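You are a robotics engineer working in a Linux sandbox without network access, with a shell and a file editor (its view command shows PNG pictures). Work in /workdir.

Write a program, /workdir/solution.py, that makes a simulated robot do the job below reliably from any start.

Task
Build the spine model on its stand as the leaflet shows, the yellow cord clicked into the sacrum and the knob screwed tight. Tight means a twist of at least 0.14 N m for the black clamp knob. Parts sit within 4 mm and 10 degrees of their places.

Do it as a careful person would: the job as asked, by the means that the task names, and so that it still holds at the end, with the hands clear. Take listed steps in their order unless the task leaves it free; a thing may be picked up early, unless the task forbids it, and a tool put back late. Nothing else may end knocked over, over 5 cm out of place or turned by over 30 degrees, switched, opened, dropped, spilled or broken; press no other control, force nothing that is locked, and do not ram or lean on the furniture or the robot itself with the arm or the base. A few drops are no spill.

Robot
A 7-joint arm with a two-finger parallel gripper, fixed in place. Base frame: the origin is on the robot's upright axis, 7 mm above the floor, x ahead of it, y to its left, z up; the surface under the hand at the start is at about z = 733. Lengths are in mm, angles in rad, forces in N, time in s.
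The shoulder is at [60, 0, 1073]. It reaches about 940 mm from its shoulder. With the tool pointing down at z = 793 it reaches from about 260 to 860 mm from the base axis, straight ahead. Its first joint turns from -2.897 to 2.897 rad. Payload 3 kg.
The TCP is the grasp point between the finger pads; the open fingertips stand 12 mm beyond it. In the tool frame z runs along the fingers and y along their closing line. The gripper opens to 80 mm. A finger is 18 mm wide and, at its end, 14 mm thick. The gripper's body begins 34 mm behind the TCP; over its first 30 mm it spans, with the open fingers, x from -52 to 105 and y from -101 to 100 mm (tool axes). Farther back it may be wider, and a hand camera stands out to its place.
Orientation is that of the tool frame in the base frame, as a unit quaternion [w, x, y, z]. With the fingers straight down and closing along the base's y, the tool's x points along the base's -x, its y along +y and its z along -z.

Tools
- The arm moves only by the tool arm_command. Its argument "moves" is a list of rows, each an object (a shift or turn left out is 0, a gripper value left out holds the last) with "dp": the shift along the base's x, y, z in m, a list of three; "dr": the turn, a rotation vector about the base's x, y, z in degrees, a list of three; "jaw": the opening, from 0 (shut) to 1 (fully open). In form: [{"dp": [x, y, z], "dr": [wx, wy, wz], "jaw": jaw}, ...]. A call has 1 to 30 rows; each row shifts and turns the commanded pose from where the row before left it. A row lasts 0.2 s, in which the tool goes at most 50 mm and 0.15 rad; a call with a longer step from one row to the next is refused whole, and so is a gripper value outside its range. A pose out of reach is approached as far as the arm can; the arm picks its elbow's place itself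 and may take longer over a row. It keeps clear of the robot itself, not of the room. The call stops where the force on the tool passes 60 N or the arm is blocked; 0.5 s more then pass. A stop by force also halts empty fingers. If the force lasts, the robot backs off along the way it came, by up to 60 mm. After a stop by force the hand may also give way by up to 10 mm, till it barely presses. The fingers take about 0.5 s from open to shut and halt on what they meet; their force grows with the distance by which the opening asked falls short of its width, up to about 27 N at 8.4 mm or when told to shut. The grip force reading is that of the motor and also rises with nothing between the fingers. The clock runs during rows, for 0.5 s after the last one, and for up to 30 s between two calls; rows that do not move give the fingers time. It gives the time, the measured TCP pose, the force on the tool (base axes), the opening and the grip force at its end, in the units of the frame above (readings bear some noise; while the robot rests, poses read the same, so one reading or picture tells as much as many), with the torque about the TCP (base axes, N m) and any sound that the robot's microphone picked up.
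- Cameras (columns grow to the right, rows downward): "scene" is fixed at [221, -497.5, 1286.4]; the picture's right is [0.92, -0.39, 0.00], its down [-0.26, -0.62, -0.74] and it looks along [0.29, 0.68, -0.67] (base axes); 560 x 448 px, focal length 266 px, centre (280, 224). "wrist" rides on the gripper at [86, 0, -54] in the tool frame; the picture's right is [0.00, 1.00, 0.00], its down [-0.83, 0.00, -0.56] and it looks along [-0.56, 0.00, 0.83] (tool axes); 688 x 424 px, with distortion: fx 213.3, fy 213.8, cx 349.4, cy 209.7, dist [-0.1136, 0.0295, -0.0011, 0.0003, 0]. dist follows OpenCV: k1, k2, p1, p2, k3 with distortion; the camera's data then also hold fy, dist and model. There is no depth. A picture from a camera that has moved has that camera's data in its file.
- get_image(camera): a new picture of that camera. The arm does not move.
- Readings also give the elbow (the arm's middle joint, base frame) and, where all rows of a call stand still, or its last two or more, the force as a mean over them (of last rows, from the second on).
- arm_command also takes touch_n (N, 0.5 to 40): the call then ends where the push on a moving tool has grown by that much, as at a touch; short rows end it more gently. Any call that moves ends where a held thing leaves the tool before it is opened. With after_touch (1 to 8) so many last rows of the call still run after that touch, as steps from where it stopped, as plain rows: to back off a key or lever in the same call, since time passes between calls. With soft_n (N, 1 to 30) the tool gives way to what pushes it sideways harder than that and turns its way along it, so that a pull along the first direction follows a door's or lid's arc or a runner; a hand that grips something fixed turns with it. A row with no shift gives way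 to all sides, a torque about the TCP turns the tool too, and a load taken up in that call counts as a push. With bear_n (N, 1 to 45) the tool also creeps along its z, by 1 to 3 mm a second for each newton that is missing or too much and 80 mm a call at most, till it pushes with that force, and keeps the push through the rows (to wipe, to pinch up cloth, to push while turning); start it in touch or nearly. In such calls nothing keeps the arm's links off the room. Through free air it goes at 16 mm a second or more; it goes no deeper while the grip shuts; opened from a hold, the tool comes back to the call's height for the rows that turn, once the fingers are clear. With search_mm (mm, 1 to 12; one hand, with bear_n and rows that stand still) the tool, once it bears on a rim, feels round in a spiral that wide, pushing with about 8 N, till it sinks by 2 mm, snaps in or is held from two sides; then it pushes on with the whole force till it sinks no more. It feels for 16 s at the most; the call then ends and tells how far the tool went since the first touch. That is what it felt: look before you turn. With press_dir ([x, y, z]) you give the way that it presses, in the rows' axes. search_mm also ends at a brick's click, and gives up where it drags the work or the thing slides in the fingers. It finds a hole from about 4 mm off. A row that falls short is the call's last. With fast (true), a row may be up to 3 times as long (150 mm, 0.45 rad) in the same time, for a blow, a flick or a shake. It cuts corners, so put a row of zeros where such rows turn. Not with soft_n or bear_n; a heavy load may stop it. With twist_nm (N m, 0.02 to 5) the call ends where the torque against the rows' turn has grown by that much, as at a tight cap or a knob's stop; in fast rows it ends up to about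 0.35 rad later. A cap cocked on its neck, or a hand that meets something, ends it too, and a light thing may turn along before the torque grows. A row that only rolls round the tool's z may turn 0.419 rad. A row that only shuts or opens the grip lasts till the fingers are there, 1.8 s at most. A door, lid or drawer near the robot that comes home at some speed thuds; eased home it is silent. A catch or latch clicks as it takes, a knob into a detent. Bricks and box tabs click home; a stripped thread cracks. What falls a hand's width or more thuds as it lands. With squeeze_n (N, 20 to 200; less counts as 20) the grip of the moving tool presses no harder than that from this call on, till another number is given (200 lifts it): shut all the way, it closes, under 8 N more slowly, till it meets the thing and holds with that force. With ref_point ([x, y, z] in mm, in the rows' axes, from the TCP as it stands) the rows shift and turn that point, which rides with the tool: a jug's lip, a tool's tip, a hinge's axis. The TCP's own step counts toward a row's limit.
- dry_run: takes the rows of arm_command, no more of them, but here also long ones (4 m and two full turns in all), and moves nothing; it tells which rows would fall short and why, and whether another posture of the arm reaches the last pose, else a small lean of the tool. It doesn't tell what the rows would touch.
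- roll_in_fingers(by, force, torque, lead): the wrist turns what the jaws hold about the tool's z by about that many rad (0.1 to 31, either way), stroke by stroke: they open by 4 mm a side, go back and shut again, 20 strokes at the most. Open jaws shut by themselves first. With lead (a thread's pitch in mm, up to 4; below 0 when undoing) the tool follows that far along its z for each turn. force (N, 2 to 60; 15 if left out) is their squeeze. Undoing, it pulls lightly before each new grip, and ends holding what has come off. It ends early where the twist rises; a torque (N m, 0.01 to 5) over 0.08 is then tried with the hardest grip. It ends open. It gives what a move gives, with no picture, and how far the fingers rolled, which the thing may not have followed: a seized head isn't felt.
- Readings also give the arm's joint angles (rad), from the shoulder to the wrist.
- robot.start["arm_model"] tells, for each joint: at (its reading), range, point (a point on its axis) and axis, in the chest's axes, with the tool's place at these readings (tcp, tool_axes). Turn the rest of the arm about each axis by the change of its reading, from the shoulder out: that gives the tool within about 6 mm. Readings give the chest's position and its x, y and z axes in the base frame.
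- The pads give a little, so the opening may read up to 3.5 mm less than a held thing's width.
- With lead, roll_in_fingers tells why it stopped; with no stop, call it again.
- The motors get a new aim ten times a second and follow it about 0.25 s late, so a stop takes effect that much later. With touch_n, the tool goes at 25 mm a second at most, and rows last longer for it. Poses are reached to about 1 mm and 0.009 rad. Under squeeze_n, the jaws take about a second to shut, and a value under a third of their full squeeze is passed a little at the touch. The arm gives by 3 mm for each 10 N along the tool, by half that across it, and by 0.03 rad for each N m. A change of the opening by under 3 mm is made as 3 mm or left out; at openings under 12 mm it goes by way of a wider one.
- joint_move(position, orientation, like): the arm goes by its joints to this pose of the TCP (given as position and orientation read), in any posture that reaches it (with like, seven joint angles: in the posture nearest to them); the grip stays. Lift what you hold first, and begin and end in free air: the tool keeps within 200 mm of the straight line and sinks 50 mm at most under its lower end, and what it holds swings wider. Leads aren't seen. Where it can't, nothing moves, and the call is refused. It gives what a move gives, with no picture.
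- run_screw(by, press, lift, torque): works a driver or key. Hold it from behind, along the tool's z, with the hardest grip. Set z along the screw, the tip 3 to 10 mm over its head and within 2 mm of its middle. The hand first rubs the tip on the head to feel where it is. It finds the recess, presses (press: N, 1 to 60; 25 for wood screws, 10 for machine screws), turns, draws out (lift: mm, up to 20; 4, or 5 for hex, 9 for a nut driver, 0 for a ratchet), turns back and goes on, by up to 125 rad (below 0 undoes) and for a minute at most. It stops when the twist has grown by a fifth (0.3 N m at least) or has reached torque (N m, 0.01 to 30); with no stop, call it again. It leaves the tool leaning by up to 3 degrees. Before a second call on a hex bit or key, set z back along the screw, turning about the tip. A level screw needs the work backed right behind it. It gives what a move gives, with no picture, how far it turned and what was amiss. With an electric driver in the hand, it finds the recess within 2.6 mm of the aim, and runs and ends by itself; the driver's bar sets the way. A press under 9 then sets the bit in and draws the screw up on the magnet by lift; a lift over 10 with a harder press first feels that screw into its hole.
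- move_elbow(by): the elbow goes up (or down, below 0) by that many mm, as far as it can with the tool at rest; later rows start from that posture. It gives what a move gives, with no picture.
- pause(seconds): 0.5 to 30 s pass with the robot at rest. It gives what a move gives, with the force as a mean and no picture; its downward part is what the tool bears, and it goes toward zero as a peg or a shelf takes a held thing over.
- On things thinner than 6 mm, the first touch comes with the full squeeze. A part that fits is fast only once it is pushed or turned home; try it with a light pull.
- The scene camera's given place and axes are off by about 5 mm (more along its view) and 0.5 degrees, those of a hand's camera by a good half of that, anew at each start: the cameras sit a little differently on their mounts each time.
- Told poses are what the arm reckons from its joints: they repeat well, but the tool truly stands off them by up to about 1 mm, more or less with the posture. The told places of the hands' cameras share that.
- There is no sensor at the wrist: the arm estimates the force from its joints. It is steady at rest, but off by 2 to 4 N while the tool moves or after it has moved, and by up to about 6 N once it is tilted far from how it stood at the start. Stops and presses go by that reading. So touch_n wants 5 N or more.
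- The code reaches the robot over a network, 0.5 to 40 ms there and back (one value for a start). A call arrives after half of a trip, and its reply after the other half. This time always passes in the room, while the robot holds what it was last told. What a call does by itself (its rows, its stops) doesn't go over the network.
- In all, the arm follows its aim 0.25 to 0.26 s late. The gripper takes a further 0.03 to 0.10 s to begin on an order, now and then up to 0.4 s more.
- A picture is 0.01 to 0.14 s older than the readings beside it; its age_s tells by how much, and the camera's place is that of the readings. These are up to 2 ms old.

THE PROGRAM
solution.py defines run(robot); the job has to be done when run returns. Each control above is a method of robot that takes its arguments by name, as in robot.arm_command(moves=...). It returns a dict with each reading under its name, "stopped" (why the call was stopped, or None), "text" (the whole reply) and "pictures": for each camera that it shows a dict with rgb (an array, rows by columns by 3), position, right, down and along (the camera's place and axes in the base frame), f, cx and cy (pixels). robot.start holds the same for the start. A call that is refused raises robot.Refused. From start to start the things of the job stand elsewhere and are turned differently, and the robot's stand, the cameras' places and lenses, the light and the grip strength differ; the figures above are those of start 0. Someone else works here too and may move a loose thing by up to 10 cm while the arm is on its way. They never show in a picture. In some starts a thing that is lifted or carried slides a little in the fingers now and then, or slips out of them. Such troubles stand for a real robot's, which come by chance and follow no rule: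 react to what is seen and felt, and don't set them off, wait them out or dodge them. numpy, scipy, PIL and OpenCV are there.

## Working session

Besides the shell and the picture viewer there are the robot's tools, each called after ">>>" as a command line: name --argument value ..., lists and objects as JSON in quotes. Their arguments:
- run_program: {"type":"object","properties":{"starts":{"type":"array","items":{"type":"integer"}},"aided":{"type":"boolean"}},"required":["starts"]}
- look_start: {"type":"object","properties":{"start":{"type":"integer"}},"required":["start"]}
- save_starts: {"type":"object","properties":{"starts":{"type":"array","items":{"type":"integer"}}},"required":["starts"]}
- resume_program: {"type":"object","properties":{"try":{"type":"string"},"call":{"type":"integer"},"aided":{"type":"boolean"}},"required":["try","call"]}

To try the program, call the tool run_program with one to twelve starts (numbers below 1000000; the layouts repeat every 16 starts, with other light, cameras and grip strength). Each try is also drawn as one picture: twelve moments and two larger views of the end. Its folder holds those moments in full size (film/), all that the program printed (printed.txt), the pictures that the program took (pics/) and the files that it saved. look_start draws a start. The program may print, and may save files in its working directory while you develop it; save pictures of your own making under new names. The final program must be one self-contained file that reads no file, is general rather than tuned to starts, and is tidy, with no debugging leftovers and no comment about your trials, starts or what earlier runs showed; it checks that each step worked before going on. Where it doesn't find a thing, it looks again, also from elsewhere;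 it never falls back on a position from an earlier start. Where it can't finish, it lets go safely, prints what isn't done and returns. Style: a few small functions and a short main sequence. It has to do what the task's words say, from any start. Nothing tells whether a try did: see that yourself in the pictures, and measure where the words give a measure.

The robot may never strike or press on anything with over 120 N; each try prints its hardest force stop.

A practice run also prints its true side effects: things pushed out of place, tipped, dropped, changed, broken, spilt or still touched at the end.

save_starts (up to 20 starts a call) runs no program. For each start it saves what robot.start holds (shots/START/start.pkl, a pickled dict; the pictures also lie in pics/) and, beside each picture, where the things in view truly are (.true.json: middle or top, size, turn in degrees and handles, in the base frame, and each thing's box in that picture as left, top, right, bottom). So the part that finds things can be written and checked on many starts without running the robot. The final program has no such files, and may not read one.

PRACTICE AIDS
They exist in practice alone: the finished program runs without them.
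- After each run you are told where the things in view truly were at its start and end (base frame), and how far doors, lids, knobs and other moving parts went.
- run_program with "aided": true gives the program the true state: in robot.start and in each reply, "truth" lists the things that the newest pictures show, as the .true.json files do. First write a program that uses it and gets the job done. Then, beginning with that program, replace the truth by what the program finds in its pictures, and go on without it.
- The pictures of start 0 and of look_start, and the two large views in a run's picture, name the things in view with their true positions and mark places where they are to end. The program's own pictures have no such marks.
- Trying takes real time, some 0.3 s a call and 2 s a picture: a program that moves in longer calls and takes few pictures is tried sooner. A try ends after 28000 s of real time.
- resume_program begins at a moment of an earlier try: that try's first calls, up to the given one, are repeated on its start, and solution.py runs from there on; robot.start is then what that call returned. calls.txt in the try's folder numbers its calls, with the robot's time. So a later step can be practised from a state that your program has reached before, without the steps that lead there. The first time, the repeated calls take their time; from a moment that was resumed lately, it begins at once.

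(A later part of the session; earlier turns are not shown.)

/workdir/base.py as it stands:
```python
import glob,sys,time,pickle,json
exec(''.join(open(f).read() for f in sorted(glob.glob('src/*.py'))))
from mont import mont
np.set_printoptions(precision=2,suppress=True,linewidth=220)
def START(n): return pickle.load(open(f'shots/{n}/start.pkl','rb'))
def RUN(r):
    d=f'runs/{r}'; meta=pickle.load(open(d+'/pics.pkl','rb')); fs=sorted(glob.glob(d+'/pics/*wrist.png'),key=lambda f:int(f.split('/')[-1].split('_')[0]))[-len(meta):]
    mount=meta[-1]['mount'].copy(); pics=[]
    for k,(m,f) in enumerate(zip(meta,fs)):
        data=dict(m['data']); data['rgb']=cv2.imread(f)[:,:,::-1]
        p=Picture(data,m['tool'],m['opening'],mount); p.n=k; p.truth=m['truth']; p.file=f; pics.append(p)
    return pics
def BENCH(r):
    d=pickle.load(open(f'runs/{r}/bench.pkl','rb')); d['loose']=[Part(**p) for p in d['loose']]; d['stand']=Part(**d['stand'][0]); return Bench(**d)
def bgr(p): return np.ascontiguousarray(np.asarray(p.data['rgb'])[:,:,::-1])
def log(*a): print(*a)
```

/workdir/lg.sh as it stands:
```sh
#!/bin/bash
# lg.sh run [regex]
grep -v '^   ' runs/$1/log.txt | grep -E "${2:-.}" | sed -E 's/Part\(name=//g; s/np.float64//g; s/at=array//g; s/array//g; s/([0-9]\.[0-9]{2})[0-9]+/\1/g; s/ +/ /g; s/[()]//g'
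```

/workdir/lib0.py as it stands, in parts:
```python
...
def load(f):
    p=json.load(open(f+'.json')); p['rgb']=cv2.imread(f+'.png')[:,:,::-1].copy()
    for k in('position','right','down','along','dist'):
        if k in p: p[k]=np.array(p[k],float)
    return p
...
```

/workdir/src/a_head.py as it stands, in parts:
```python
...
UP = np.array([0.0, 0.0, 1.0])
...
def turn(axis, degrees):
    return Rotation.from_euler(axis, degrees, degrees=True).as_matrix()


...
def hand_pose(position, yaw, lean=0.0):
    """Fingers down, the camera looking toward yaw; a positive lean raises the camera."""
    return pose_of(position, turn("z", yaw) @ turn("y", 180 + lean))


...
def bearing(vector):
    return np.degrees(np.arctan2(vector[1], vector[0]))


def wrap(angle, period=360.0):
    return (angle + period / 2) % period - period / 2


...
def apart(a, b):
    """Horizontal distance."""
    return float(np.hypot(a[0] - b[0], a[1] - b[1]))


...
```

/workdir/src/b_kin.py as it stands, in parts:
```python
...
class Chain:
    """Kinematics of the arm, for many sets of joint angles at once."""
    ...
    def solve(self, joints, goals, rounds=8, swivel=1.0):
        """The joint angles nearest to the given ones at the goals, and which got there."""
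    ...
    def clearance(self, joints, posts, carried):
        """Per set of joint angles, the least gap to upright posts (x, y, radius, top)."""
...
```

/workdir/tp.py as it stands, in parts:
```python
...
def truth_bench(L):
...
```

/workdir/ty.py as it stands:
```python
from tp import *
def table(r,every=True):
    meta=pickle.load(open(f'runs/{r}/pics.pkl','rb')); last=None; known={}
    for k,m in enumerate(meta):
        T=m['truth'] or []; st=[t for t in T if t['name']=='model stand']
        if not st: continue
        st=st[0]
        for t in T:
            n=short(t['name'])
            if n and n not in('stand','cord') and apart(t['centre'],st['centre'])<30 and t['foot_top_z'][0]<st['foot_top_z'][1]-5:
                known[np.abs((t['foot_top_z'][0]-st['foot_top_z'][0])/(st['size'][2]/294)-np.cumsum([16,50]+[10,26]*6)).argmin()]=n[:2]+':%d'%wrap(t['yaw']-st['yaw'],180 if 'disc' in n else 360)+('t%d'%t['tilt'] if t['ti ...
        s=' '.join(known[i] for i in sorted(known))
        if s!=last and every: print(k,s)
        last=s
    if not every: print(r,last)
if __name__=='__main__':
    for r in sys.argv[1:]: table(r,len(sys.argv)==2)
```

>>> run_program --starts '[0,1,2,3,6,7,8,9,10,11,12,14]' --aided true

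```text
start 0: the program ran to its end; ended at 725 s after 603 calls; force stops 0; side effects: none; picture: runs/016_start0/film.png
truly, at the start (base frame, mm): model stand middle [476.0, -76.0, 881.0], turned 113.0 degrees; model sacrum middle [695.0, 102.0, 758.0], turned 25.0 degrees; grey spinal disc middle [583.0, -302.0, 738.0], turned 54.0 degrees; red tipped vertebra middle [691.0, 583.0, 748.0], turned -140.0 degrees; red spinal disc middle [522.0, 139.0, 738.0], turned 126.0 degrees; orange tipped vertebra middle [374.0, 278.0, 748.0], turned -131.0 degrees; grey spinal disc middle [747.0, -256.0, 738.0], turned 84.0 degrees; green tipped vertebra middle [735.0, 262.0, 748.0], turned -48.0 degrees; grey spinal disc middle [443.0, -224.0, 738.0], turned -115.0 degrees; blue tipped vertebra middle [875.0, -210.0, 748.0], turned -152.0 degrees; grey spinal disc middle [721.0, -66.0, 738.0], turned 148.0 degrees; purple tipped vertebra middle [355.0, 485.0, 748.0], turned -48.0 degrees; grey spinal disc middle [794.0, 8.0, 738.0], turned -26.0 degrees; black tipped vertebra middle [619.0, 386.0, 748.0], turned 32.0 degrees; yellow spinal cord rod middle [798.0, -147.0, 861.0], turned 13.0 degrees; black clamp knob middle [811.0, -81.0, 742.0], turned -99.0 degrees
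truly, at the end (base frame, mm): model stand middle [476.0, -76.0, 881.0], turned 113.0 degrees; model sacrum middle [474.0, -77.0, 774.0], turned 115.0 degrees; red tipped vertebra middle [465.0, -80.0, 825.0], turned 112.0 degrees; orange tipped vertebra middle [465.0, -82.0, 861.0], turned 115.0 degrees; grey spinal disc middle [486.0, -71.0, 986.0], turned 115.0 degrees; green tipped vertebra middle [466.0, -83.0, 897.0], turned 120.0 degrees; blue tipped vertebra middle [465.0, -83.0, 934.0], turned 116.0 degrees; purple tipped vertebra middle [463.0, -81.0, 970.0], turned 111.0 degrees; grey spinal disc middle [486.0, -73.0, 949.0], turned -68.0 degrees; black tipped vertebra middle [465.0, -82.0, 1006.0], turned 114.0 degrees; yellow spinal cord rod middle [459.0, -84.0, 887.0], turned -144.0 degrees; black clamp knob middle [811.0, -81.0, 742.0], turned -99.0 degrees

start 1: the program ran to its end; ended at 412 s after 262 calls; force stops 0; side effects: none; picture: runs/016_start1/film.png
truly, at the start (base frame, mm): model stand middle [691.0, -235.0, 887.0], turned -133.0 degrees; model sacrum middle [601.0, 48.0, 768.0], turned -105.0 degrees; grey spinal disc middle [476.0, -470.0, 748.0], turned 162.0 degrees; red tipped vertebra middle [736.0, 302.0, 759.0], turned -118.0 degrees; red spinal disc middle [782.0, -466.0, 748.0], turned -127.0 degrees; orange tipped vertebra middle [390.0, 54.0, 759.0], turned 176.0 degrees; grey spinal disc middle [543.0, -176.0, 748.0], turned -19.0 degrees; green tipped vertebra middle [716.0, -50.0, 759.0], turned -62.0 degrees; grey spinal disc middle [594.0, -552.0, 748.0], turned -153.0 degrees; blue tipped vertebra middle [719.0, -565.0, 759.0], turned 149.0 degrees; grey spinal disc middle [564.0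, -66.0, 748.0], turned 52.0 degrees; purple tipped vertebra middle [429.0, 192.0, 759.0], turned -48.0 degrees; grey spinal disc middle [609.0, -456.0, 748.0], turned -131.0 degrees; black tipped vertebra middle [613.0, 205.0, 759.0], turned -85.0 degrees; yellow spinal cord rod middle [704.0, -413.0, 868.0], turned -1.0 degrees; black clamp knob middle [472.0, -164.0, 752.0], turned 179.0 degrees
truly, at the end (base frame, mm): model stand middle [691.0, -235.0, 887.0], turned -133.0 degrees; model sacrum middle [692.0, -236.0, 784.0], turned -134.0 degrees; grey spinal disc middle [476.0, -470.0, 748.0], turned 162.0 degrees; red tipped vertebra middle [699.0, -243.0, 833.0], turned -135.0 degrees; red spinal disc middle [815.0, -468.0, 748.0], turned -175.0 degrees; orange tipped vertebra middle [390.0, 54.0, 759.0], turned 176.0 degrees; green tipped vertebra middle [716.0, -50.0, 759.0], turned -62.0 degrees; grey spinal disc middle [594.0, -552.0, 748.0], turned -153.0 degrees; blue tipped vertebra middle [719.0, -565.0, 759.0], turned 149.0 degrees; grey spinal disc middle [564.0, -66.0, 748.0], turned 52.0 degrees; purple tipped vertebra middle [429.0, 192.0, 759.0], turned -48.0 degrees; grey spinal disc middle [609.0, -456.0, 748.0], turned -131.0 degrees; black tipped vertebra middle [613.0, 205.0, 759.0], turned -85.0 degrees; yellow spinal cord rod middle [703.0, -247.0, 893.0], turned -15.0 degrees; black clamp knob middle [472.0, -164.0, 752.0], turned 179.0 degrees
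Trying again: the fingers did not close on the red disc.
Trying again: the red disc is out of reach.
Trying again: the red disc is out of reach.
Trying again: the red disc is out of reach.
Trying again: the red disc is out of reach.
Trying again: the red disc is out of reach.
Stopped: the red disc could not be fitted. Not done: red disc, L4, grey disc, L3, grey disc, L2, grey disc, L1, grey disc, T12.

start 2: the program ran to its end; ended at 784 s after 594 calls; force stops 0; side effects: none; picture: runs/016_start2/film.png
truly, at the start (base frame, mm): model stand middle [621.0, 286.0, 894.0], turned -150.0 degrees; model sacrum middle [632.0, 97.0, 770.0], turned -142.0 degrees; grey spinal disc middle [888.0, 238.0, 750.0], turned -87.0 degrees; red tipped vertebra middle [498.0, 720.0, 760.0], turned -7.0 degrees; red spinal disc middle [746.0, 5.0, 750.0], turned 52.0 degrees; orange tipped vertebra middle [347.0, 293.0, 760.0], turned 154.0 degrees; grey spinal disc middle [539.0, 141.0, 750.0], turned -16.0 degrees; green tipped vertebra middle [780.0, 329.0, 760.0], turned 166.0 degrees; grey spinal disc middle [497.0, 247.0, 750.0], turned 139.0 degrees; blue tipped vertebra middle [781.0, 159.0, 760.0], turned 64.0 degrees; grey spinal disc middle [916.0, -114.0, 750.0], turned -147.0 degrees; purple tipped vertebra middle [491.0, 385.0, 760.0], turned 121.0 degrees; grey spinal disc middle [791.0, -93.0, 750.0], turned 64.0 degrees; black tipped vertebra middle [596.0, 433.0, 760.0], turned -111.0 degrees; yellow spinal cord rod middle [843.0, 102.0, 874.0], turned 30.0 degrees; black clamp knob middle [634.0, -108.0, 754.0], turned 164.0 degrees
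truly, at the end (base frame, mm): model stand middle [622.0, 286.0, 894.0], turned -150.0 degrees; model sacrum middle [623.0, 283.0, 786.0], turned -150.0 degrees; grey spinal disc middle [617.0, 295.0, 926.0], turned 31.0 degrees; red tipped vertebra middle [629.0, 275.0, 837.0], turned -149.0 degrees; orange tipped vertebra middle [628.0, 276.0, 874.0], turned -149.0 degrees; green tipped vertebra middle [628.0, 275.0, 910.0], turned -149.0 degrees; blue tipped vertebra middle [627.0, 274.0, 947.0], turned -155.0 degrees; grey spinal disc middle [617.0, 294.0, 999.0], turned 29.0 degrees; purple tipped vertebra middle [628.0, 274.0, 983.0], turned -149.0 degrees; grey spinal disc middle [617.0, 295.0, 962.0], turned -154.0 degrees; black tipped vertebra middle [627.0, 274.0, 1020.0], turned -150.0 degrees; yellow spinal cord rod middle [631.0, 270.0, 900.0], turned 150.0 degrees; black clamp knob middle [634.0, -108.0, 754.0], turned 164.0 degrees
Trying again: the L3 slipped out of the fingers.

start 3: the program ran to its end; ended at 794 s after 635 calls; force stops 0; side effects: lum sacrum was dropped, not set down; lum l5 was dropped, not set down; lum l3 was dropped, not set down; picture: runs/016_start3/film.png
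truly, at the start (base frame, mm): model stand middle [836.0, 88.0, 888.0], turned -93.0 degrees; model sacrum middle [473.0, 438.0, 764.0], turned 83.0 degrees; grey spinal disc middle [508.0, 166.0, 744.0], turned -106.0 degrees; red tipped vertebra middle [690.0, 544.0, 755.0], turned 150.0 degrees; red spinal disc middle [569.0, 10.0, 744.0], turned 42.0 degrees; orange tipped vertebra middle [482.0, 271.0, 755.0], turned 20.0 degrees; grey spinal disc middle [588.0, 130.0, 744.0], turned -18.0 degrees; green tipped vertebra middle [644.0, 309.0, 755.0], turned 45.0 degrees; grey spinal disc middle [627.0, -223.0, 744.0], turned 79.0 degrees; blue tipped vertebra middle [686.0, 58.0, 755.0], turned -154.0 degrees; grey spinal disc middle [478.0, 27.0, 744.0], turned 40.0 degrees; purple tipped vertebra middle [542.0, 585.0, 755.0], turned 177.0 degrees; grey spinal disc middle [383.0, -145.0, 744.0], turned -89.0 degrees; black tipped vertebra middle [761.0, 356.0, 755.0], turned 5.0 degrees; yellow spinal cord rod middle [729.0, -79.0, 868.0], turned -4.0 degrees; black clamp knob middle [910.0, -102.0, 748.0], turned -90.0 degrees
truly, at the end (base frame, mm): model stand middle [836.0, 88.0, 888.0], turned -93.0 degrees; model sacrum middle [838.0, 88.0, 781.0], turned -91.0 degrees; grey spinal disc middle [825.0, 89.0, 884.0], turned -92.0 degrees; red tipped vertebra middle [848.0, 87.0, 832.0], turned -93.0 degrees; orange tipped vertebra middle [848.0, 90.0, 868.0], turned -85.0 degrees; green tipped vertebra middle [849.0, 86.0, 904.0], turned -94.0 degrees; grey spinal disc middle [826.0, 88.0, 956.0], turned -91.0 degrees; blue tipped vertebra middle [848.0, 87.0, 941.0], turned -92.0 degrees; grey spinal disc middle [826.0, 88.0, 920.0], turned 88.0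 degrees; purple tipped vertebra middle [849.0, 87.0, 977.0], turned -91.0 degrees; grey spinal disc middle [825.0, 88.0, 993.0], turned 88.0 degrees; black tipped vertebra middle [850.0, 87.0, 1014.0], turned -92.0 degrees; black clamp knob middle [910.0, -102.0, 748.0], turned -90.0 degrees
Trying again: the L5 slipped out of the fingers.
Trying again: the grey disc slipped out of the fingers.

start 6: the program ran to its end; ended at 858 s after 803 calls; force stops 22, the hardest at 152 N; side effects: lum l4 was dropped, not set down; lum l3 was dropped, not set down; lum sacrum was dropped, not set down; lum l5 was dropped, not set down; picture: runs/016_start6/film.png
truly, at the start (base frame, mm): model stand middle [645.0, 175.0, 889.0], turned 171.0 degrees; model sacrum middle [441.0, 241.0, 765.0], turned 12.0 degrees; grey spinal disc middle [494.0, 100.0, 745.0], turned 21.0 degrees; red tipped vertebra middle [433.0, 390.0, 756.0], turned 130.0 degrees; red spinal disc middle [702.0, 24.0, 745.0], turned -117.0 degrees; orange tipped vertebra middle [783.0, 305.0, 756.0], turned -85.0 degrees; grey spinal disc middle [404.0, -86.0, 745.0], turned -98.0 degrees; green tipped vertebra middle [638.0, 332.0, 756.0], turned 7.0 degrees; grey spinal disc middle [373.0, 128.0, 745.0], turned 80.0 degrees; blue tipped vertebra middle [811.0, -34.0, 756.0], turned -139.0 degrees; grey spinal disc middle [703.0, -157.0, 745.0], turned 126.0 degrees; purple tipped vertebra middle [570.0, 661.0, 756.0], turned 3.0 degrees; grey spinal disc middle [605.0, -172.0, 745.0], turned -58.0 degrees; black tipped vertebra middle [691.0, 497.0, 756.0], turned 21.0 degrees; yellow spinal cord rod middle [687.0, -95.0, 869.0], turned -9.0 degrees; black clamp knob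 middle [569.0, -98.0, 749.0], turned 34.0 degrees
truly, at the end (base frame, mm): model stand middle [645.0, 175.0, 889.0], turned 171.0 degrees; model sacrum middle [645.0, 173.0, 782.0], turned 171.0 degrees; red tipped vertebra middle [643.0, 163.0, 833.0], turned 170.0 degrees; orange tipped vertebra middle [643.0, 164.0, 869.0], turned 170.0 degrees; grey spinal disc middle [400.0, -86.0, 745.0], turned -98.0 degrees; green tipped vertebra middle [644.0, 163.0, 905.0], turned 171.0 degrees; blue tipped vertebra middle [646.0, 162.0, 942.0], turned -180.0 degrees; grey spinal disc middle [796.0, 127.0, 745.0], turned -166.0 degrees; black tipped vertebra middle [691.0, 497.0, 756.0], turned 21.0 degrees; yellow spinal cord rod middle [642.0, 158.0, 895.0], turned 156.0 degrees; black clamp knob middle [569.0, -98.0, 749.0], turned 34.0 degrees
Trying again: the fingers did not close on the grey disc.
Trying again: the fingers did not close on the grey disc.
Trying again: the fingers did not close on the grey disc.
Trying again: the fingers did not close on the grey disc.
Trying again: the fingers did not close on the grey disc.
Trying again: the fingers did not close on the red disc.
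Trying again: the L4 slipped out of the fingers.
Trying again: the fingers did not close on the grey disc.
Trying again: the fingers did not close on the grey disc.
Trying again: the fingers did not close on the grey disc.
Trying again: the fingers did not close on the grey disc.
Trying again: the grey disc slipped out of the fingers.
Trying again: the fingers did not close on the grey disc.
Trying again: the fingers did not close on the grey disc.
Trying again: the fingers did not close on the grey disc.
Trying again: the fingers did not close on the grey disc.
Trying again: the fingers did not close on the grey disc.
Stopped: the grey disc could not be fitted. Not done: grey disc, L1, grey disc, T12.

start 7: the program ran to its end; ended at 664 s after 542 calls; force stops 0; side effects: lum l5 was dropped, not set down; lum l4 was dropped, not set down; lum sacrum was dropped, not set down; picture: runs/016_start7/film.png
truly, at the start (base frame, mm): model stand middle [669.0, -71.0, 907.0], turned 98.0 degrees; model sacrum middle [495.0, 12.0, 775.0], turned 90.0 degrees; grey spinal disc middle [721.0, -233.0, 754.0], turned 29.0 degrees; red tipped vertebra middle [745.0, 399.0, 765.0], turned 132.0 degrees; red spinal disc middle [599.0, -232.0, 754.0], turned -77.0 degrees; orange tipped vertebra middle [467.0, 169.0, 765.0], turned 139.0 degrees; grey spinal disc middle [782.0, -328.0, 754.0], turned 167.0 degrees; green tipped vertebra middle [618.0, 132.0, 765.0], turned -45.0 degrees; grey spinal disc middle [827.0, -147.0, 754.0], turned 47.0 degrees; blue tipped vertebra middle [582.0, -486.0, 765.0], turned 146.0 degrees; grey spinal disc middle [590.0, -362.0, 754.0], turned 83.0 degrees; purple tipped vertebra middle [509.0, 356.0,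 765.0], turned 19.0 degrees; grey spinal disc middle [472.0, -136.0, 754.0], turned 134.0 degrees; black tipped vertebra middle [764.0, 229.0, 765.0], turned -43.0 degrees; yellow spinal cord rod middle [716.0, -356.0, 886.0], turned -1.0 degrees; black clamp knob middle [697.0, -495.0, 758.0], turned -171.0 degrees
truly, at the end (base frame, mm): model stand middle [669.0, -71.0, 907.0], turned 98.0 degrees; model sacrum middle [666.0, -72.0, 793.0], turned 98.0 degrees; grey spinal disc middle [681.0, -69.0, 903.0], turned 101.0 degrees; red tipped vertebra middle [656.0, -73.0, 847.0], turned 100.0 degrees; orange tipped vertebra middle [656.0, -71.0, 886.0], turned 95.0 degrees; grey spinal disc middle [681.0, -69.0, 981.0], turned 97.0 degrees; green tipped vertebra middle [656.0, -72.0, 925.0], turned 97.0 degrees; blue tipped vertebra middle [656.0, -74.0, 964.0], turned 100.0 degrees; grey spinal disc middle [681.0, -69.0, 1020.0], turned 99.0 degrees; purple tipped vertebra middle [656.0, -73.0, 1003.0], turned 98.0 degrees; grey spinal disc middle [681.0, -69.0, 942.0], turned 100.0 degrees; black tipped vertebra middle [656.0, -72.0, 1042.0], turned 96.0 degrees; yellow spinal cord rod middle [650.0, -74.0, 914.0], turned 98.0 degrees; black clamp knob middle [697.0, -495.0, 758.0], turned -171.0 degrees; spine model leaflet middle [957.0, 170.0, 890.0], turned -85.0 degrees

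start 8: the program ran to its end; ended at 799 s after 659 calls; force stops 0; side effects: none; picture: runs/016_start8/film.png
truly, at the start (base frame, mm): model stand middle [620.0, -63.0, 887.0], turned 82.0 degrees; model sacrum middle [408.0, 289.0, 767.0], turned -146.0 degrees; grey spinal disc middle [561.0, -205.0, 748.0], turned 49.0 degrees; red tipped vertebra middle [618.0, 500.0, 758.0], turned -64.0 degrees; red spinal disc middle [617.0, -294.0, 748.0], turned 154.0 degrees; orange tipped vertebra middle [477.0, 139.0, 758.0], turned 172.0 degrees; grey spinal disc middle [890.0, -77.0, 748.0], turned 173.0 degrees; green tipped vertebra middle [789.0, 87.0, 758.0], turned 179.0 degrees; grey spinal disc middle [681.0, 68.0, 748.0], turned 180.0 degrees; blue tipped vertebra middle [792.0, -63.0, 758.0], turned -161.0 degrees; grey spinal disc middle [464.0, -230.0, 748.0], turned 91.0 degrees; purple tipped vertebra middle [435.0, 466.0, 758.0], turned 53.0 degrees; grey spinal disc middle [843.0, -190.0, 748.0], turned 0.0 degrees; black tipped vertebra middle [629.0, 234.0, 758.0], turned 161.0 degrees; yellow spinal cord rod middle [730.0, -253.0, 867.0], turned 3.0 degrees; black clamp knob middle [428.0, -49.0, 751.0], turned 100.0 degrees
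truly, at the end (base frame, mm): model stand middle [620.0, -64.0, 887.0], turned 82.0 degrees; model sacrum middle [618.0, -63.0, 783.0], turned 81.0 degrees; red tipped vertebra middle [608.0, -62.0, 832.0], turned 83.0 degrees; orange tipped vertebra middle [608.0, -61.0, 867.0], turned 80.0 degrees; green tipped vertebra middle [608.0, -62.0, 902.0], turned 82.0 degrees; blue tipped vertebra middle [608.0, -62.0, 937.0], turned 83.0 degrees; purple tipped vertebra middle [608.0, -61.0, 972.0], turned 80.0 degrees; grey spinal disc middle [630.0, -65.0, 987.0], turned 81.0 degrees; black tipped vertebra middle [607.0, -61.0, 1008.0], turned 81.0 degrees; yellow spinal cord rod middle [603.0, -61.0, 892.0], turned 87.0 degrees; black clamp knob middle [428.0, -49.0, 751.0], turned 100.0 degrees
Trying again: the L5 slipped out of the fingers.

start 9: the program ran to its end; ended at 697 s after 548 calls; force stops 0; side effects: lum l5 was dropped, not set down; lum sacrum was dropped, not set down; lum l4 was dropped, not set down; picture: runs/016_start9/film.png
truly, at the start (base frame, mm): model stand middle [419.0, 332.0, 883.0], turned 34.0 degrees; model sacrum middle [567.0, 419.0, 759.0], turned -29.0 degrees; grey spinal disc middle [532.0, 151.0, 739.0], turned 39.0 degrees; red tipped vertebra middle [320.0, 760.0, 749.0], turned -44.0 degrees; red spinal disc middle [697.0, 107.0, 739.0], turned 156.0 degrees; orange tipped vertebra middle [175.0, 734.0, 749.0], turned 111.0 degrees; grey spinal disc middle [672.0, 269.0, 739.0], turned 14.0 degrees; green tipped vertebra middle [481.0, 645.0, 749.0], turned -45.0 degrees; grey spinal disc middle [558.0, 274.0, 739.0], turned -97.0 degrees; blue tipped vertebra middle [786.0, 309.0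, 749.0], turned -165.0 degrees; grey spinal disc middle [872.0, 132.0, 739.0], turned -156.0 degrees; purple tipped vertebra middle [405.0, 521.0, 749.0], turned 117.0 degrees; grey spinal disc middle [671.0, 181.0, 739.0], turned -17.0 degrees; black tipped vertebra middle [296.0, 454.0, 749.0], turned 24.0 degrees; yellow spinal cord rod middle [745.0, 239.0, 863.0], turned 33.0 degrees; black clamp knob middle [686.0, 457.0, 743.0], turned 113.0 degrees
truly, at the end (base frame, mm): model stand middle [419.0, 332.0, 883.0], turned 34.0 degrees; model sacrum middle [417.0, 334.0, 775.0], turned 35.0 degrees; red tipped vertebra middle [411.0, 342.0, 827.0], turned 37.0 degrees; orange tipped vertebra middle [412.0, 343.0, 863.0], turned 34.0 degrees; green tipped vertebra middle [412.0, 343.0, 900.0], turned 34.0 degrees; blue tipped vertebra middle [411.0, 343.0, 937.0], turned 33.0 degrees; grey spinal disc middle [425.0, 323.0, 989.0], turned -147.0 degrees; purple tipped vertebra middle [413.0, 344.0, 973.0], turned 28.0 degrees; black tipped vertebra middle [411.0, 344.0, 1010.0], turned 34.0 degrees; yellow spinal cord rod middle [408.0, 347.0, 889.0], turned 71.0 degrees; black clamp knob middle [686.0, 457.0, 743.0], turned 113.0 degrees

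start 10: the program ran to its end; ended at 801 s after 654 calls; force stops 0; side effects: none; picture: runs/016_start10/film.png
truly, at the start (base frame, mm): model stand middle [475.0, 116.0, 880.0], turned 121.0 degrees; model sacrum middle [336.0, 582.0, 765.0], turned 66.0 degrees; grey spinal disc middle [795.0, 325.0, 746.0], turned -161.0 degrees; red tipped vertebra middle [556.0, 546.0, 756.0], turned 115.0 degrees; red spinal disc middle [669.0, 19.0, 746.0], turned 5.0 degrees; orange tipped vertebra middle [293.0, 330.0, 756.0], turned 87.0 degrees; grey spinal disc middle [579.0, -25.0, 746.0], turned -35.0 degrees; green tipped vertebra middle [630.0, 139.0, 756.0], turned 132.0 degrees; grey spinal disc middle [555.0, 365.0, 746.0], turned 158.0 degrees; blue tipped vertebra middle [620.0, -104.0, 756.0], turned -166.0 degrees; grey spinal disc middle [492.0, -229.0, 746.0], turned -95.0 degrees; purple tipped vertebra middle [557.0, 661.0, 756.0], turned 8.0 degrees; grey spinal disc middle [795.0, -39.0, 746.0], turned 111.0 degrees; black tipped vertebra middle [450.0, 452.0, 756.0], turned -100.0 degrees; yellow spinal cord rod middle [721.0, -33.0, 861.0], turned 11.0 degrees; black clamp knob middle [810.0, -101.0, 750.0], turned -138.0 degrees
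truly, at the end (base frame, mm): model stand middle [475.0, 116.0, 880.0], turned 122.0 degrees; model sacrum middle [472.0, 115.0, 780.0], turned 122.0 degrees; grey spinal disc middle [482.0, 120.0, 942.0], turned -57.0 degrees; red tipped vertebra middle [465.0, 111.0, 827.0], turned 119.0 degrees; orange tipped vertebra middle [465.0, 109.0, 861.0], turned 121.0 degrees; grey spinal disc middle [483.0, 121.0, 976.0], turned -57.0 degrees; green tipped vertebra middle [464.0, 110.0, 894.0], turned 121.0 degrees; blue tipped vertebra middle [464.0, 110.0, 928.0], turned 119.0 degrees; grey spinal disc middle [482.0, 120.0, 875.0], turned -57.0 degrees; purple tipped vertebra middle [464.0, 109.0, 961.0], turned 121.0 degrees; grey spinal disc middle [484.0, 120.0, 909.0], turned 104.0 degrees; black tipped vertebra middle [464.0, 109.0, 995.0], turned 120.0 degrees; yellow spinal cord rod middle [460.0, 107.0, 885.0], turned 135.0 degrees; black clamp knob middle [810.0, -101.0, 750.0], turned -138.0 degrees
Trying again: the sacrum has been moved.
Trying again: the arm was stopped on its way.
Trying again: the grey disc slipped out of the fingers.
Trying again: the grey disc slipped out of the fingers.

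start 11: the program ran to its end; ended at 821 s after 680 calls; force stops 0; side effects: none; picture: runs/016_start11/film.png
truly, at the start (base frame, mm): model stand middle [637.0, 114.0, 871.0], turned 172.0 degrees; model sacrum middle [643.0, 270.0, 758.0], turned -174.0 degrees; grey spinal disc middle [590.0, -181.0, 739.0], turned -158.0 degrees; red tipped vertebra middle [701.0, 579.0, 749.0], turned -170.0 degrees; red spinal disc middle [764.0, 91.0, 739.0], turned -142.0 degrees; orange tipped vertebra middle [459.0, 184.0, 749.0], turned 178.0 degrees; grey spinal disc middle [494.0, -4.0, 739.0], turned 174.0 degrees; green tipped vertebra middle [333.0, 407.0, 749.0], turned 96.0 degrees; grey spinal disc middle [604.0, -293.0, 739.0], turned -127.0 degrees; blue tipped vertebra middle [385.0, -85.0, 749.0], turned 160.0 degrees; grey spinal disc middle [828.0, -64.0, 739.0], turned 168.0 degrees; purple tipped vertebra middle [592.0, 477.0, 749.0], turned 65.0 degrees; grey spinal disc middle [633.0, -82.0, 739.0], turned 154.0 degrees; black tipped vertebra middle [677.0, 367.0, 749.0], turned -152.0 degrees; yellow spinal cord rod middle [743.0, -140.0, 852.0], turned 5.0 degrees; black clamp knob middle [785.0, -275.0, 743.0], turned -25.0 degrees
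truly, at the end (base frame, mm): model stand middle [637.0, 114.0, 871.0], turned 172.0 degrees; model sacrum middle [636.0, 112.0, 773.0], turned 172.0 degrees; grey spinal disc middle [638.0, 124.0, 933.0], turned -8.0 degrees; red tipped vertebra middle [633.0, 103.0, 819.0], turned 168.0 degrees; orange tipped vertebra middle [635.0, 102.0, 852.0], turned 171.0 degrees; green tipped vertebra middle [635.0, 102.0, 885.0], turned 170.0 degrees; grey spinal disc middle [638.0, 124.0, 966.0], turned -8.0 degrees; blue tipped vertebra middle [635.0, 102.0, 919.0], turned 171.0 degrees; grey spinal disc middle [638.0, 124.0, 900.0], turned 172.0 degrees; purple tipped vertebra middle [635.0, 102.0, 952.0], turned 171.0 degrees; grey spinal disc middle [637.0, 123.0, 867.0], turned -10.0 degrees; black tipped vertebra middle [634.0, 103.0, 985.0], turned 170.0 degrees; yellow spinal cord rod middle [634.0, 98.0, 876.0], turned 179.0 degrees; black clamp knob middle [785.0, -275.0, 743.0], turned -25.0 degrees; spine model leaflet middle [948.0, 377.0, 865.0], turned -90.0 degrees
Trying again: the fingers did not close on the L5.

start 12: the program ran to its end; ended at 1445 s after 1385 calls; force stops 4, the hardest at 63 N; side effects: lum sacrum was dropped, not set down; lum l5 was dropped, not set down; lum l4 was dropped, not set down; picture: runs/016_start12/film.png
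truly, at the start (base frame, mm): model stand middle [642.0, -53.0, 881.0], turned -8.0 degrees; model sacrum middle [490.0, -120.0, 763.0], turned 180.0 degrees; grey spinal disc middle [663.0, -272.0, 743.0], turned 165.0 degrees; red tipped vertebra middle [706.0, 399.0, 753.0], turned 152.0 degrees; red spinal disc middle [540.0, -355.0, 743.0], turned 24.0 degrees; orange tipped vertebra middle [374.0, 371.0, 753.0], turned 54.0 degrees; grey spinal disc middle [662.0, -395.0, 743.0], turned -30.0 degrees; green tipped vertebra middle [613.0, 241.0, 753.0], turned 167.0 degrees; grey spinal disc middle [470.0, 27.0, 743.0], turned 147.0 degrees; blue tipped vertebra middle [778.0, -251.0, 753.0], turned 95.0 degrees; grey spinal disc middle [664.0, -198.0, 743.0], turned 82.0 degrees; purple tipped vertebra middle [577.0, 418.0, 753.0], turned 10.0 degrees; grey spinal disc middle [649.0, -466.0, 743.0], turned 48.0 degrees; black tipped vertebra middle [504.0, 142.0, 753.0], turned 59.0 degrees; yellow spinal cord rod middle [723.0, -294.0, 862.0], turned 7.0 degrees; black clamp knob middle [582.0, -282.0, 747.0], turned -128.0 degrees
truly, at the end (base frame, mm): model stand middle [639.0, -60.0, 881.0], turned -9.0 degrees; model sacrum middle [639.0, -57.0, 778.0], turned -8.0 degrees; grey spinal disc middle [638.0, -70.0, 912.0], turned -7.0 degrees; red tipped vertebra middle [640.0, -48.0, 827.0], turned -7.0 degrees; orange tipped vertebra middle [639.0, -48.0, 862.0], turned -4.0 degrees; grey spinal disc middle [638.0, -70.0, 947.0], turned 168.0 degrees; green tipped vertebra middle [641.0, -48.0, 897.0], turned -9.0 degrees; grey spinal disc middle [638.0, -69.0, 877.0], turned -11.0 degrees; blue tipped vertebra middle [641.0, -48.0, 932.0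], turned -10.0 degrees; purple tipped vertebra middle [640.0, -48.0, 967.0], turned -7.0 degrees; grey spinal disc middle [638.0, -69.0, 982.0], turned -14.0 degrees; black tipped vertebra middle [532.0, 125.0, 753.0], turned 43.0 degrees; yellow spinal cord rod middle [641.0, -42.0, 887.0], turned -1.0 degrees; black clamp knob middle [582.0, -282.0, 747.0], turned -128.0 degrees; spine model leaflet middle [917.0, 261.0, 872.0], turned -81.0 degrees
Looking again: the disc could not be measured.
Trying again: the red disc sticks on the rod.
Trying again: the grey disc has been moved.
Trying again: the T12 sticks on the rod.
Trying again: the T12 sticks on the rod.
Trying again: the T12 sticks on the rod.
Trying again: the T12 sticks on the rod.
Trying again: the T12 sticks on the rod.
Trying again: the T12 sticks on the rod.
Stopped: the T12 could not be fitted. Not done: T12.

start 14: the program ran to its end; ended at 731 s after 604 calls; force stops 0; side effects: none; picture: runs/016_start14/film.png
truly, at the start (base frame, mm): model stand middle [584.0, 491.0, 896.0], turned 34.0 degrees; model sacrum middle [315.0, 530.0, 771.0], turned 32.0 degrees; grey spinal disc middle [665.0, 381.0, 750.0], turned -70.0 degrees; red tipped vertebra middle [442.0, 765.0, 761.0], turned 107.0 degrees; red spinal disc middle [617.0, -45.0, 750.0], turned -119.0 degrees; orange tipped vertebra middle [323.0, 706.0, 761.0], turned 161.0 degrees; grey spinal disc middle [838.0, 71.0, 750.0], turned -92.0 degrees; green tipped vertebra middle [740.0, 308.0, 761.0], turned -139.0 degrees; grey spinal disc middle [663.0, 107.0, 750.0], turned 25.0 degrees; blue tipped vertebra middle [621.0, 261.0, 761.0], turned -39.0 degrees; grey spinal disc middle [410.0, 293.0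, 750.0], turned -32.0 degrees; purple tipped vertebra middle [341.0, 392.0, 761.0], turned -147.0 degrees; grey spinal disc middle [458.0, 219.0, 750.0], turned 74.0 degrees; black tipped vertebra middle [464.0, 582.0, 761.0], turned -116.0 degrees; yellow spinal cord rod middle [808.0, 147.0, 875.0], turned 32.0 degrees; black clamp knob middle [869.0, -93.0, 754.0], turned -72.0 degrees
truly, at the end (base frame, mm): model stand middle [584.0, 491.0, 896.0], turned 34.0 degrees; model sacrum middle [583.0, 493.0, 787.0], turned 36.0 degrees; red tipped vertebra middle [577.0, 501.0, 839.0], turned 36.0 degrees; orange tipped vertebra middle [577.0, 501.0, 875.0], turned 36.0 degrees; grey spinal disc middle [591.0, 482.0, 1002.0], turned -147.0 degrees; green tipped vertebra middle [576.0, 500.0, 912.0], turned 41.0 degrees; grey spinal disc middle [591.0, 482.0, 965.0], turned 31.0 degrees; blue tipped vertebra middle [577.0, 502.0, 949.0], turned 35.0 degrees; grey spinal disc middle [591.0, 482.0, 891.0], turned -144.0 degrees; purple tipped vertebra middle [577.0, 502.0, 986.0], turned 36.0 degrees; grey spinal disc middle [590.0, 482.0, 928.0], turned 28.0 degrees; black tipped vertebra middle [576.0, 501.0, 1023.0], turned 37.0 degrees; yellow spinal cord rod middle [574.0, 506.0, 902.0], turned 66.0 degrees; black clamp knob middle [869.0, -93.0, 754.0], turned -72.0 degrees; spine model leaflet middle [753.0, 714.0, 877.0], turned -61.0 degrees
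Trying again: the grey disc sticks on the rod.
```

```bash
cd /workdir && for s in 0 2 3 7 8 9 10 11 14; do echo -n "$s: "; awk '/^thread/{n=$2; getline; printf "%s%s ", n, ($0 ~ /thud/ ? "!" : "")}' runs/016_start$s/log.txt; echo; done; python ty.py 016_start{0,2,3,6,7,8,9,10,11,12,14}
cat > tg.py <<'EOF'
# how deep can a leaning hand follow a vertebra?
from tp import *
rng=np.random.default_rng(0)
def depth(b,ch,az,lean,d):
    yaw=b.stand.yaw+az   # direction from the rod to the hand
    poses=np.array([hand_pose(b.tip+turn('z',yaw)@[d,0,0]-UP*z,yaw,lean) if lean>0 and 0 else hand_pose(b.tip+turn('z',yaw)@[d,0,0]-UP*z,yaw+180*(lean<0),lean) for z in range(20,221,10)])
    seeds=rng.uniform(ch.low,ch.high,(60,7)); seeds[:,0]=np.radians(bearing(b.tip-ch.shoulder)); seeds[:,1]=0.6; seeds[:,3]=1.5; seeds[:,2]=rng.uniform(-1.3,1.3,60); seeds[:,4]*=.5; seeds[:,5]=1.5
    q,ok=ch.solve(seeds,poses[0],40,0.05); q=q[ok]
    if not len(q): return 'X'
    posts=[(*b.tip[:2],3,b.tip[2]),(*b.cord_top[:2],5,b.cord_top[2])]; best=0
    for z,p in zip(range(20,221,10),poses):
        q,ok=ch.solve(q,p); q=q[ok]
        if len(q): q=q[ch.clearance(q,posts,[])>-1]
        if not len(q): break
        best=z
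    return str(best)
if __name__=='__main__':
  for L in range(16):
    b=truth_bench(L); ch=Chain(START(L))
    print(L,int(apart(b.tip,ch.shoulder)),int(wrap(b.stand.yaw+90-bearing(b.tip-ch.shoulder))),'ant',*[depth(b,ch,-90+a,-53,5) for a in(-35,-18,0,18,35)],'| side',*[depth(b,ch,a,-45,20) for a in(0,180)],'| post',depth(b,ch,90,-53,36),'| ant up38',depth(b,ch,-90,36,4))
EOF
python tg.py
```

```text
0: sacrum grey! L5! red! L4! grey! L3! grey! L2 grey L1 grey T12 
2: sacrum! grey! L5! red! L4! grey! L3! grey! L2 grey L1 grey T12 
3: sacrum! grey! L5! red! L4! grey! L3! grey! L2 grey L1 grey T12 
7: sacrum! grey! L5! red! L4! grey! L3! grey! L2 grey L1 grey T12 
8: sacrum! grey! L5! red! L4! grey! L3! grey L2 grey L1 grey T12 
9: sacrum! grey! L5! red! L4! grey! L3! grey! L2 grey L1 grey T12 
10: sacrum! grey! L5! red L4! grey! L3 grey! L2 grey L1 grey T12 
11: sacrum! grey! L5! red! L4! grey! L3! grey L2 grey L1 grey T12 
14: sacrum! grey! L5! red! L4! grey! L3! grey! L2 grey L1 grey grey T12 
016_start0 sa:2 gr:1 L5:-1 re:4 L4:2 gr:-1 L3:7 gr:0 L2:3 gr:-1 L1:-2 gr:2 T1:1
016_start2 sa:0 gr:-4 L5:1 re:-1 L4:1 gr:1 L3:1 gr:1 L2:-5 gr:-4 L1:1 gr:-1 T1:0
016_start3 sa:2 gr:0 L5:0 re:0 L4:8 gr:1 L3:-1 gr:1 L2:1 gr:2 L1:2 gr:1t180 T1:1
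016_start6 sa:0 gr:1 L5:-1 re:0 L4:-1 gr:1 L3:0 gr:0 L2:9
016_start7 sa:0 gr:5 L5:2 re:3 L4:-3 gr:3 L3:-1 gr:2 L2:2 gr:-1 L1:0 gr:1 T1:-2
016_start8 sa:-1 gr:0 L5:1 re:-2 L4:-2 gr:-1 L3:0 gr:0 L2:1 gr:-5 L1:-2 gr:-1 T1:-1
016_start9 sa:1 gr:5 L5:3 re:2 L4:0 gr:2 L3:0 gr:-2 L2:-1 gr:-3 L1:-6 gr:-1 T1:0
016_start10 sa:0 gr:-3 L5:-3 re:1 L4:-1 gr:1 L3:-1 gr:-18 L2:-3 gr:1t180 L1:-1 gr:1 T1:-2
016_start11 sa:0 gr:-1 L5:-4 re:2 L4:-1 gr:-2 L3:-2 gr:0 L2:-1 gr:0 L1:-1 gr:0 T1:-2
016_start12 sa:1 gr:12 L5:2 re:0 L4:5 gr:-2 L3:0 gr:2 L2:-1 gr:-3 L1:2 gr:-5
016_start14 sa:2 gr:6 L5:2 re:-3 L4:2 gr:2 L3:7 gr:-6 L2:1 gr:-3 L1:2 gr:-1 T1:3
0 431 -147 ant 220 220 220 220 220 | side 220 220 | post 220 | ant up38 100
1 664 -22 ant 220 220 220 220 220 | side 220 220 | post X | ant up38 100
2 629 -87 ant 220 170 220 220 220 | side 220 X | post 220 | ant up38 100
3 770 -9 ant 220 220 220 220 220 | side 220 X | post X | ant up38 100
4 631 -17 ant 220 220 150 220 220 | side 220 220 | post X | ant up38 100
5 641 26 ant 220 220 220 220 220 | side 220 220 | post X | ant up38 100
6 615 -116 ant X 220 220 220 220 | side 220 220 | post 220 | ant up38 100
7 623 -165 ant X X X X 90 | side 220 220 | post 220 | ant up38 100
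8 573 178 ant 220 220 220 220 220 | side 220 220 | post 200 | ant up38 100
9 487 82 ant 220 220 220 220 220 | side 220 220 | post X | ant up38 100
10 440 -164 ant 220 220 220 220 220 | side 220 220 | post 220 | ant up38 100
11 591 -110 ant 220 220 220 220 220 | side 220 220 | post 220 | ant up38 100
12 584 88 ant 220 220 220 220 220 | side 220 220 | post 220 | ant up38 100
13 600 6 ant 160 220 220 220 220 | side 220 220 | post X | ant up38 100
14 716 81 ant 220 220 220 220 X | side X 220 | post 220 | ant up38 100
15 596 160 ant 220 220 220 X X | side 140 220 | post 90 | ant up38 100
```

```bash
cd /workdir && c() { cut -c1-230 | sed -E 's/ q \[[^]]*\]//; s/\([0-9]+\) //; s/Mz [-0-9.]+ //'; }; grep -n -m1 -B14 TROUBLE runs/016_start6/log.txt | c; ./lg.sh 016_start6 '^(disc|rod)'; python - <<'EOF'
from tp import *
for s in (0,1,2,3,6,7,8,9,10,11,12,14):
    r=f'016_start{s}'; b=BENCH(r); m=pickle.load(open(f'runs/{r}/pics.pkl','rb'))
    st=[t for x in m[8:] for t in x['truth'] if t['name']=='model stand'][0]
    print(s,'z %.1f tip %.1f'%(b.z,b.tip[2]),st['foot_top_z'],'scale %.3f %.3f'%(b.scale,st['size'][2]/294), 'yaw %.1f'%wrap(b.stand.yaw-st['yaw']))
EOF
```

```text
148-   > 128 165.0 [494.7, 100.4, 781.5] F [-1.8, -0.4, -2.2] w 56.7 
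149-   > 129 165.7 [494.4, 99.4, 781.2] F [-0.9, -0.5, -2.6] w 56.7 
150-   > 130 166.4 [493.8, 100.3, 780.3] F [-0.4, 1.1, -2.1] w 56.7 
151-   > 131 168.1 [494.5, 99.9, 753.3] F [-1.5, -1.0, -0.4] w 56.7 
152-   > 132 168.8 [494.7, 100.3, 753.0] F [-1.5, 0.7, 3.8] w 56.7 
153-   > 133 169.5 [494.8, 100.2, 752.9] F [-2.3, 2.1, 6.8] w 56.7 
154-   > 134 170.2 [494.7, 100.2, 752.9] F [-1.9, 0.9, 12.2] w 56.7 
155-   > 135 170.9 [494.7, 100.2, 752.9] F [-2.6, 0.8, 14.4] w 56.7 
156-   > 136 171.7 [494.7, 100.2, 752.9] F [-3.5, 2.7, 19.7] w 56.7 
157-   > 137 172.4 [494.7, 100.2, 752.9] F [-5.2, 2.3, 24.9] w 56.7 
158-   > 138 173.1 [494.9, 99.6, 752.9] F [-8.0, -2.8, 11.6] w 44.8 {'stops so far': '1, the hardest at 60 N', 'stopped in row 1': 'the force on the tool passed its limit 
159-grip grey disc 44.8 33.160435801757686 [ 0.31 -0.    5.1 ]
160-   > 139 174.4 [494.9, 99.7, 752.9] F [-1.7, 0.5, -2.6] w 57.0 {'stops so far': '1, the hardest at 60 N'}
161-   > 140 175.7 [494.5, 100.6, 810.9] F [-2.2, 0.0, -2.0] w 57.0 {'stops so far': '1, the hardest at 60 N'}
162:TROUBLE the fingers did not close on the grey disc
disc 'grey disc', [404.61, -86.1 , 746.63], yaw=81.33 [404.85 -85.99 747.63 81.46 0.99] 0.78
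rod [647.89 186.68 753.6 171.18 0.99] [ 647.89 186.68 1030.17] [ 647.69 186.08 1034.92 0. 0. ] 0.71
0 z 734.3 tip 1031.8 [733.0, 1030.0] scale 1.012 1.014 yaw 0.2
1 z 743.9 tip 1030.7 [744.0, 1031.0] scale 0.976 0.980 yaw -0.3
2 z 743.7 tip 1041.8 [745.0, 1044.0] scale 1.014 1.017 yaw -0.3
3 z 739.5 tip 1036.9 [739.0, 1037.0] scale 1.012 1.014 yaw -0.4
6 z 737.7 tip 1034.9 [740.0, 1038.0] scale 1.011 1.014 yaw 0.2
7 z 747.0 tip 1058.7 [748.0, 1067.0] scale 1.060 1.085 yaw 0.1
8 z 742.2 tip 1022.5 [743.0, 1030.0] scale 0.953 0.980 yaw 0.2
9 z 733.4 tip 1032.4 [734.0, 1033.0] scale 1.017 1.020 yaw 0.2
10 z 741.4 tip 1015.9 [742.0, 1017.0] scale 0.934 0.939 yaw 0.4
11 z 734.5 tip 1006.5 [735.0, 1007.0] scale 0.925 0.929 yaw 0.3
12 z 739.6 tip 1017.5 [738.0, 1024.0] scale 0.945 0.973 yaw -0.6
14 z 745.5 tip 1046.6 [745.0, 1047.0] scale 1.024 1.027 yaw -0.9
```

```bash
cd /workdir && c() { cut -c1-230 | sed -E 's/ q \[[^]]*\]//; s/\([0-9]+\) //; s/Mz [-0-9.]+ //; s/F \[[^]]*\]//'; }; for s in 7 8 12; do ./lg.sh 016_start$s '^(disc|rod)'; done; for s in 2 3 8 10 6; do echo == $s; grep -B12 'TROUBLE.*slipped' runs/016_start$s/log.txt | awk '/^grip/{p=1} /^TROUBLE/{p=0} p' | c; done; grep -B3 'TROUBLE.*stopped' runs/016_start10/log.txt | cut -c1-400
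```

```text
disc 'grey disc', [ 471.07, -135.91, 756.25], yaw=134.07 [ 471.56 -135.56 757.54 133.5 1.05] 0.82
rod [678.05 -71.22 763.86 98.1 1.05] [ 678.05 -71.22 1056.92] [ 680.27 -69.79 1058.67 0. 0. ] 0.49
disc 'grey disc', [ 463.35, -229.51, 751. ], yaw=90.11 [ 463.74 -229.54 751.69 90.6 0.95] 0.89
rod [627.48 -64.89 757.4 82.24 0.95] [ 627.48 -64.89 1021.71] [ 629.47 -64.51 1022.46 0. 0. ] 0.64
disc 'grey disc', [469.34, 24.58, 745.09], yaw=147.38 [469.34 24.58 745.09 147.38 0.96] 0.0
disc 'grey disc', [469.87, 25.37, 748.21], yaw=146.19 [470.17 25.76 749.04 146.82 0.94] 0.93
rod [641.33 -63.14 754.68 351.37 0.94] [ 641.33 -63.14 1016.04] [ 640.88 -64. 1017.54 0. 0. ] 0.71
== 2
grip L3 48.1 49.68093562782813 [ 0.   -0.02 -8.65]
   pic 59
   > 298 393.9 [784.8, 350.7, 821.7]  w 0.0 {'stopped in row 6': 'the held thing left the tool; the commanded pose is now the measured o'}
   > 299 394.7 [785.8, 350.6, 822.1]  w 0.0 
== 3
grip L5 53.0 54.8280167053908 [ 0.   -0.03 -8.87]
   pic 39
   > 182 247.6 [700.2, 565.7, 817.7]  w 0.0 {'stopped in row 6': 'the held thing left the tool; the commanded pose is now the measured o'}
   > 183 248.3 [700.5, 564.9, 817.9]  w 0.0 
grip grey disc 31.7 33.180054389978196 [-0.57 -0.    3.21]
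   pic 104
   > 547 686.6 [382.6, -143.7, 812.6]  w 31.7 
   > 548 688.8 [383.2, -144.4, 1107.4]  w 31.7 
   > 549 691.4 [601.6, -78.0, 1157.4]  w 0.0 {'heard': 'thud'}
   > 550 694.4 [379.2, -148.6, 816.1]  w 0.0 
== 8
grip L5 51.2 51.66982573105401 [ 0.    0.03 -8.67]
   pic 72
   > 232 299.3 [598.1, 489.6, 818.0]  w 51.2 
   > 233 300.4 [598.3, 490.3, 940.6]  w 0.0 {'heard': 'thud', 'stopped in row 4': 'the held thing left the tool; the commanded pose is now the measur
   > 234 301.7 [598.2, 489.9, 819.3]  w 0.0 
== 10
grip grey disc 29.4 30.629459783594584 [0.36 0.   5.29]
   pic 82
   > 390 479.1 [795.5, 324.7, 815.8]  w 29.4 
   > 391 481.1 [740.4, 299.3, 1086.3]  w 29.4 
   > 392 483.2 [712.1, 288.4, 1095.9]  w 0.0 {'heard': 'thud'}
   > 393 484.8 [739.5, 300.7, 1086.6]  w 0.0 
   > 394 486.8 [795.3, 324.3, 816.8]  w 0.0 
grip grey disc 29.4 30.629459783594584 [-0.1   0.    4.19]
   pic 102
   > 489 604.0 [574.0, -27.6, 815.3]  w 0.0 {'stopped in row 6': 'the held thing left the tool; the commanded pose is now the measured o'}
   > 490 606.2 [653.8, -31.0, 1086.1]  w 0.0 
   > 491 606.9 [653.9, -32.5, 1085.7]  w 0.0 
   > 492 609.2 [573.4, -27.5, 814.2]  w 0.0 
== 6
grip L4 50.5 52.16702705398466 [ 0.    0.3  -7.57]
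   pic 67
   > 390 431.6 [762.0, 302.2, 816.5]  w 0.0 {'stops so far': '8, the hardest at 78 N', 'stopped in row 6': 'the held thing left the tool; the commande
   > 391 432.3 [761.8, 302.6, 815.4]  w 0.0 {'stops so far': '8, the hardest at 78 N'}
grip grey disc 31.3 33.160435801757686 [-0.55  0.    6.71]
   pic 109
   > 700 767.6 [600.4, -171.7, 803.4]  w 31.3 {'stops so far': '14, the hardest at 152 N'}
   > 701 769.7 [600.3, -172.5, 1109.3]  w 31.3 {'stops so far': '14, the hardest at 152 N'}
   > 702 771.3 [654.1, 133.6, 1106.0]  w 0.0 {'heard': 'thud, thud', 'stops so far': '14, the hardest at 152 N'}
   > 703 774.0 [606.3, -179.7, 812.7]  w 0.0 {'stops so far': '14, the hardest at 152 N'}
   > 160 208.1 (194) [578.7, -25.4, 815.8] F [-0.7, -0.8, 0.9] Mz 0.0 w 29.4 q [-0.65  0.45  0.54  2.33 -0.68  0.43 -2.05] 
   > 161 210.6 (197) [578.6, -25.1, 1087.5] F [-0.3, -1.5, 0.4] Mz 0.2 w 0.0 q [-0.84 -0.19  0.78  2.2   0.1   1.   -2.64] {'heard': 'thud', 'stopped in row 7': 'the held thing left the tool; the commanded pose is now the measured o'}
   > 162 211.4 (197) [579.3, -25.3, 1040.0] F [-1.2, -0.9, 0.9] Mz 0.07 w 0.0 q [-0.84 -0.12  0.79  2.27  0.05  0.88 -2.59] {'stopped in row 2': 'the held thing left the tool; the commanded pose is now the measured o'}
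TROUBLE the arm was stopped on its way
```

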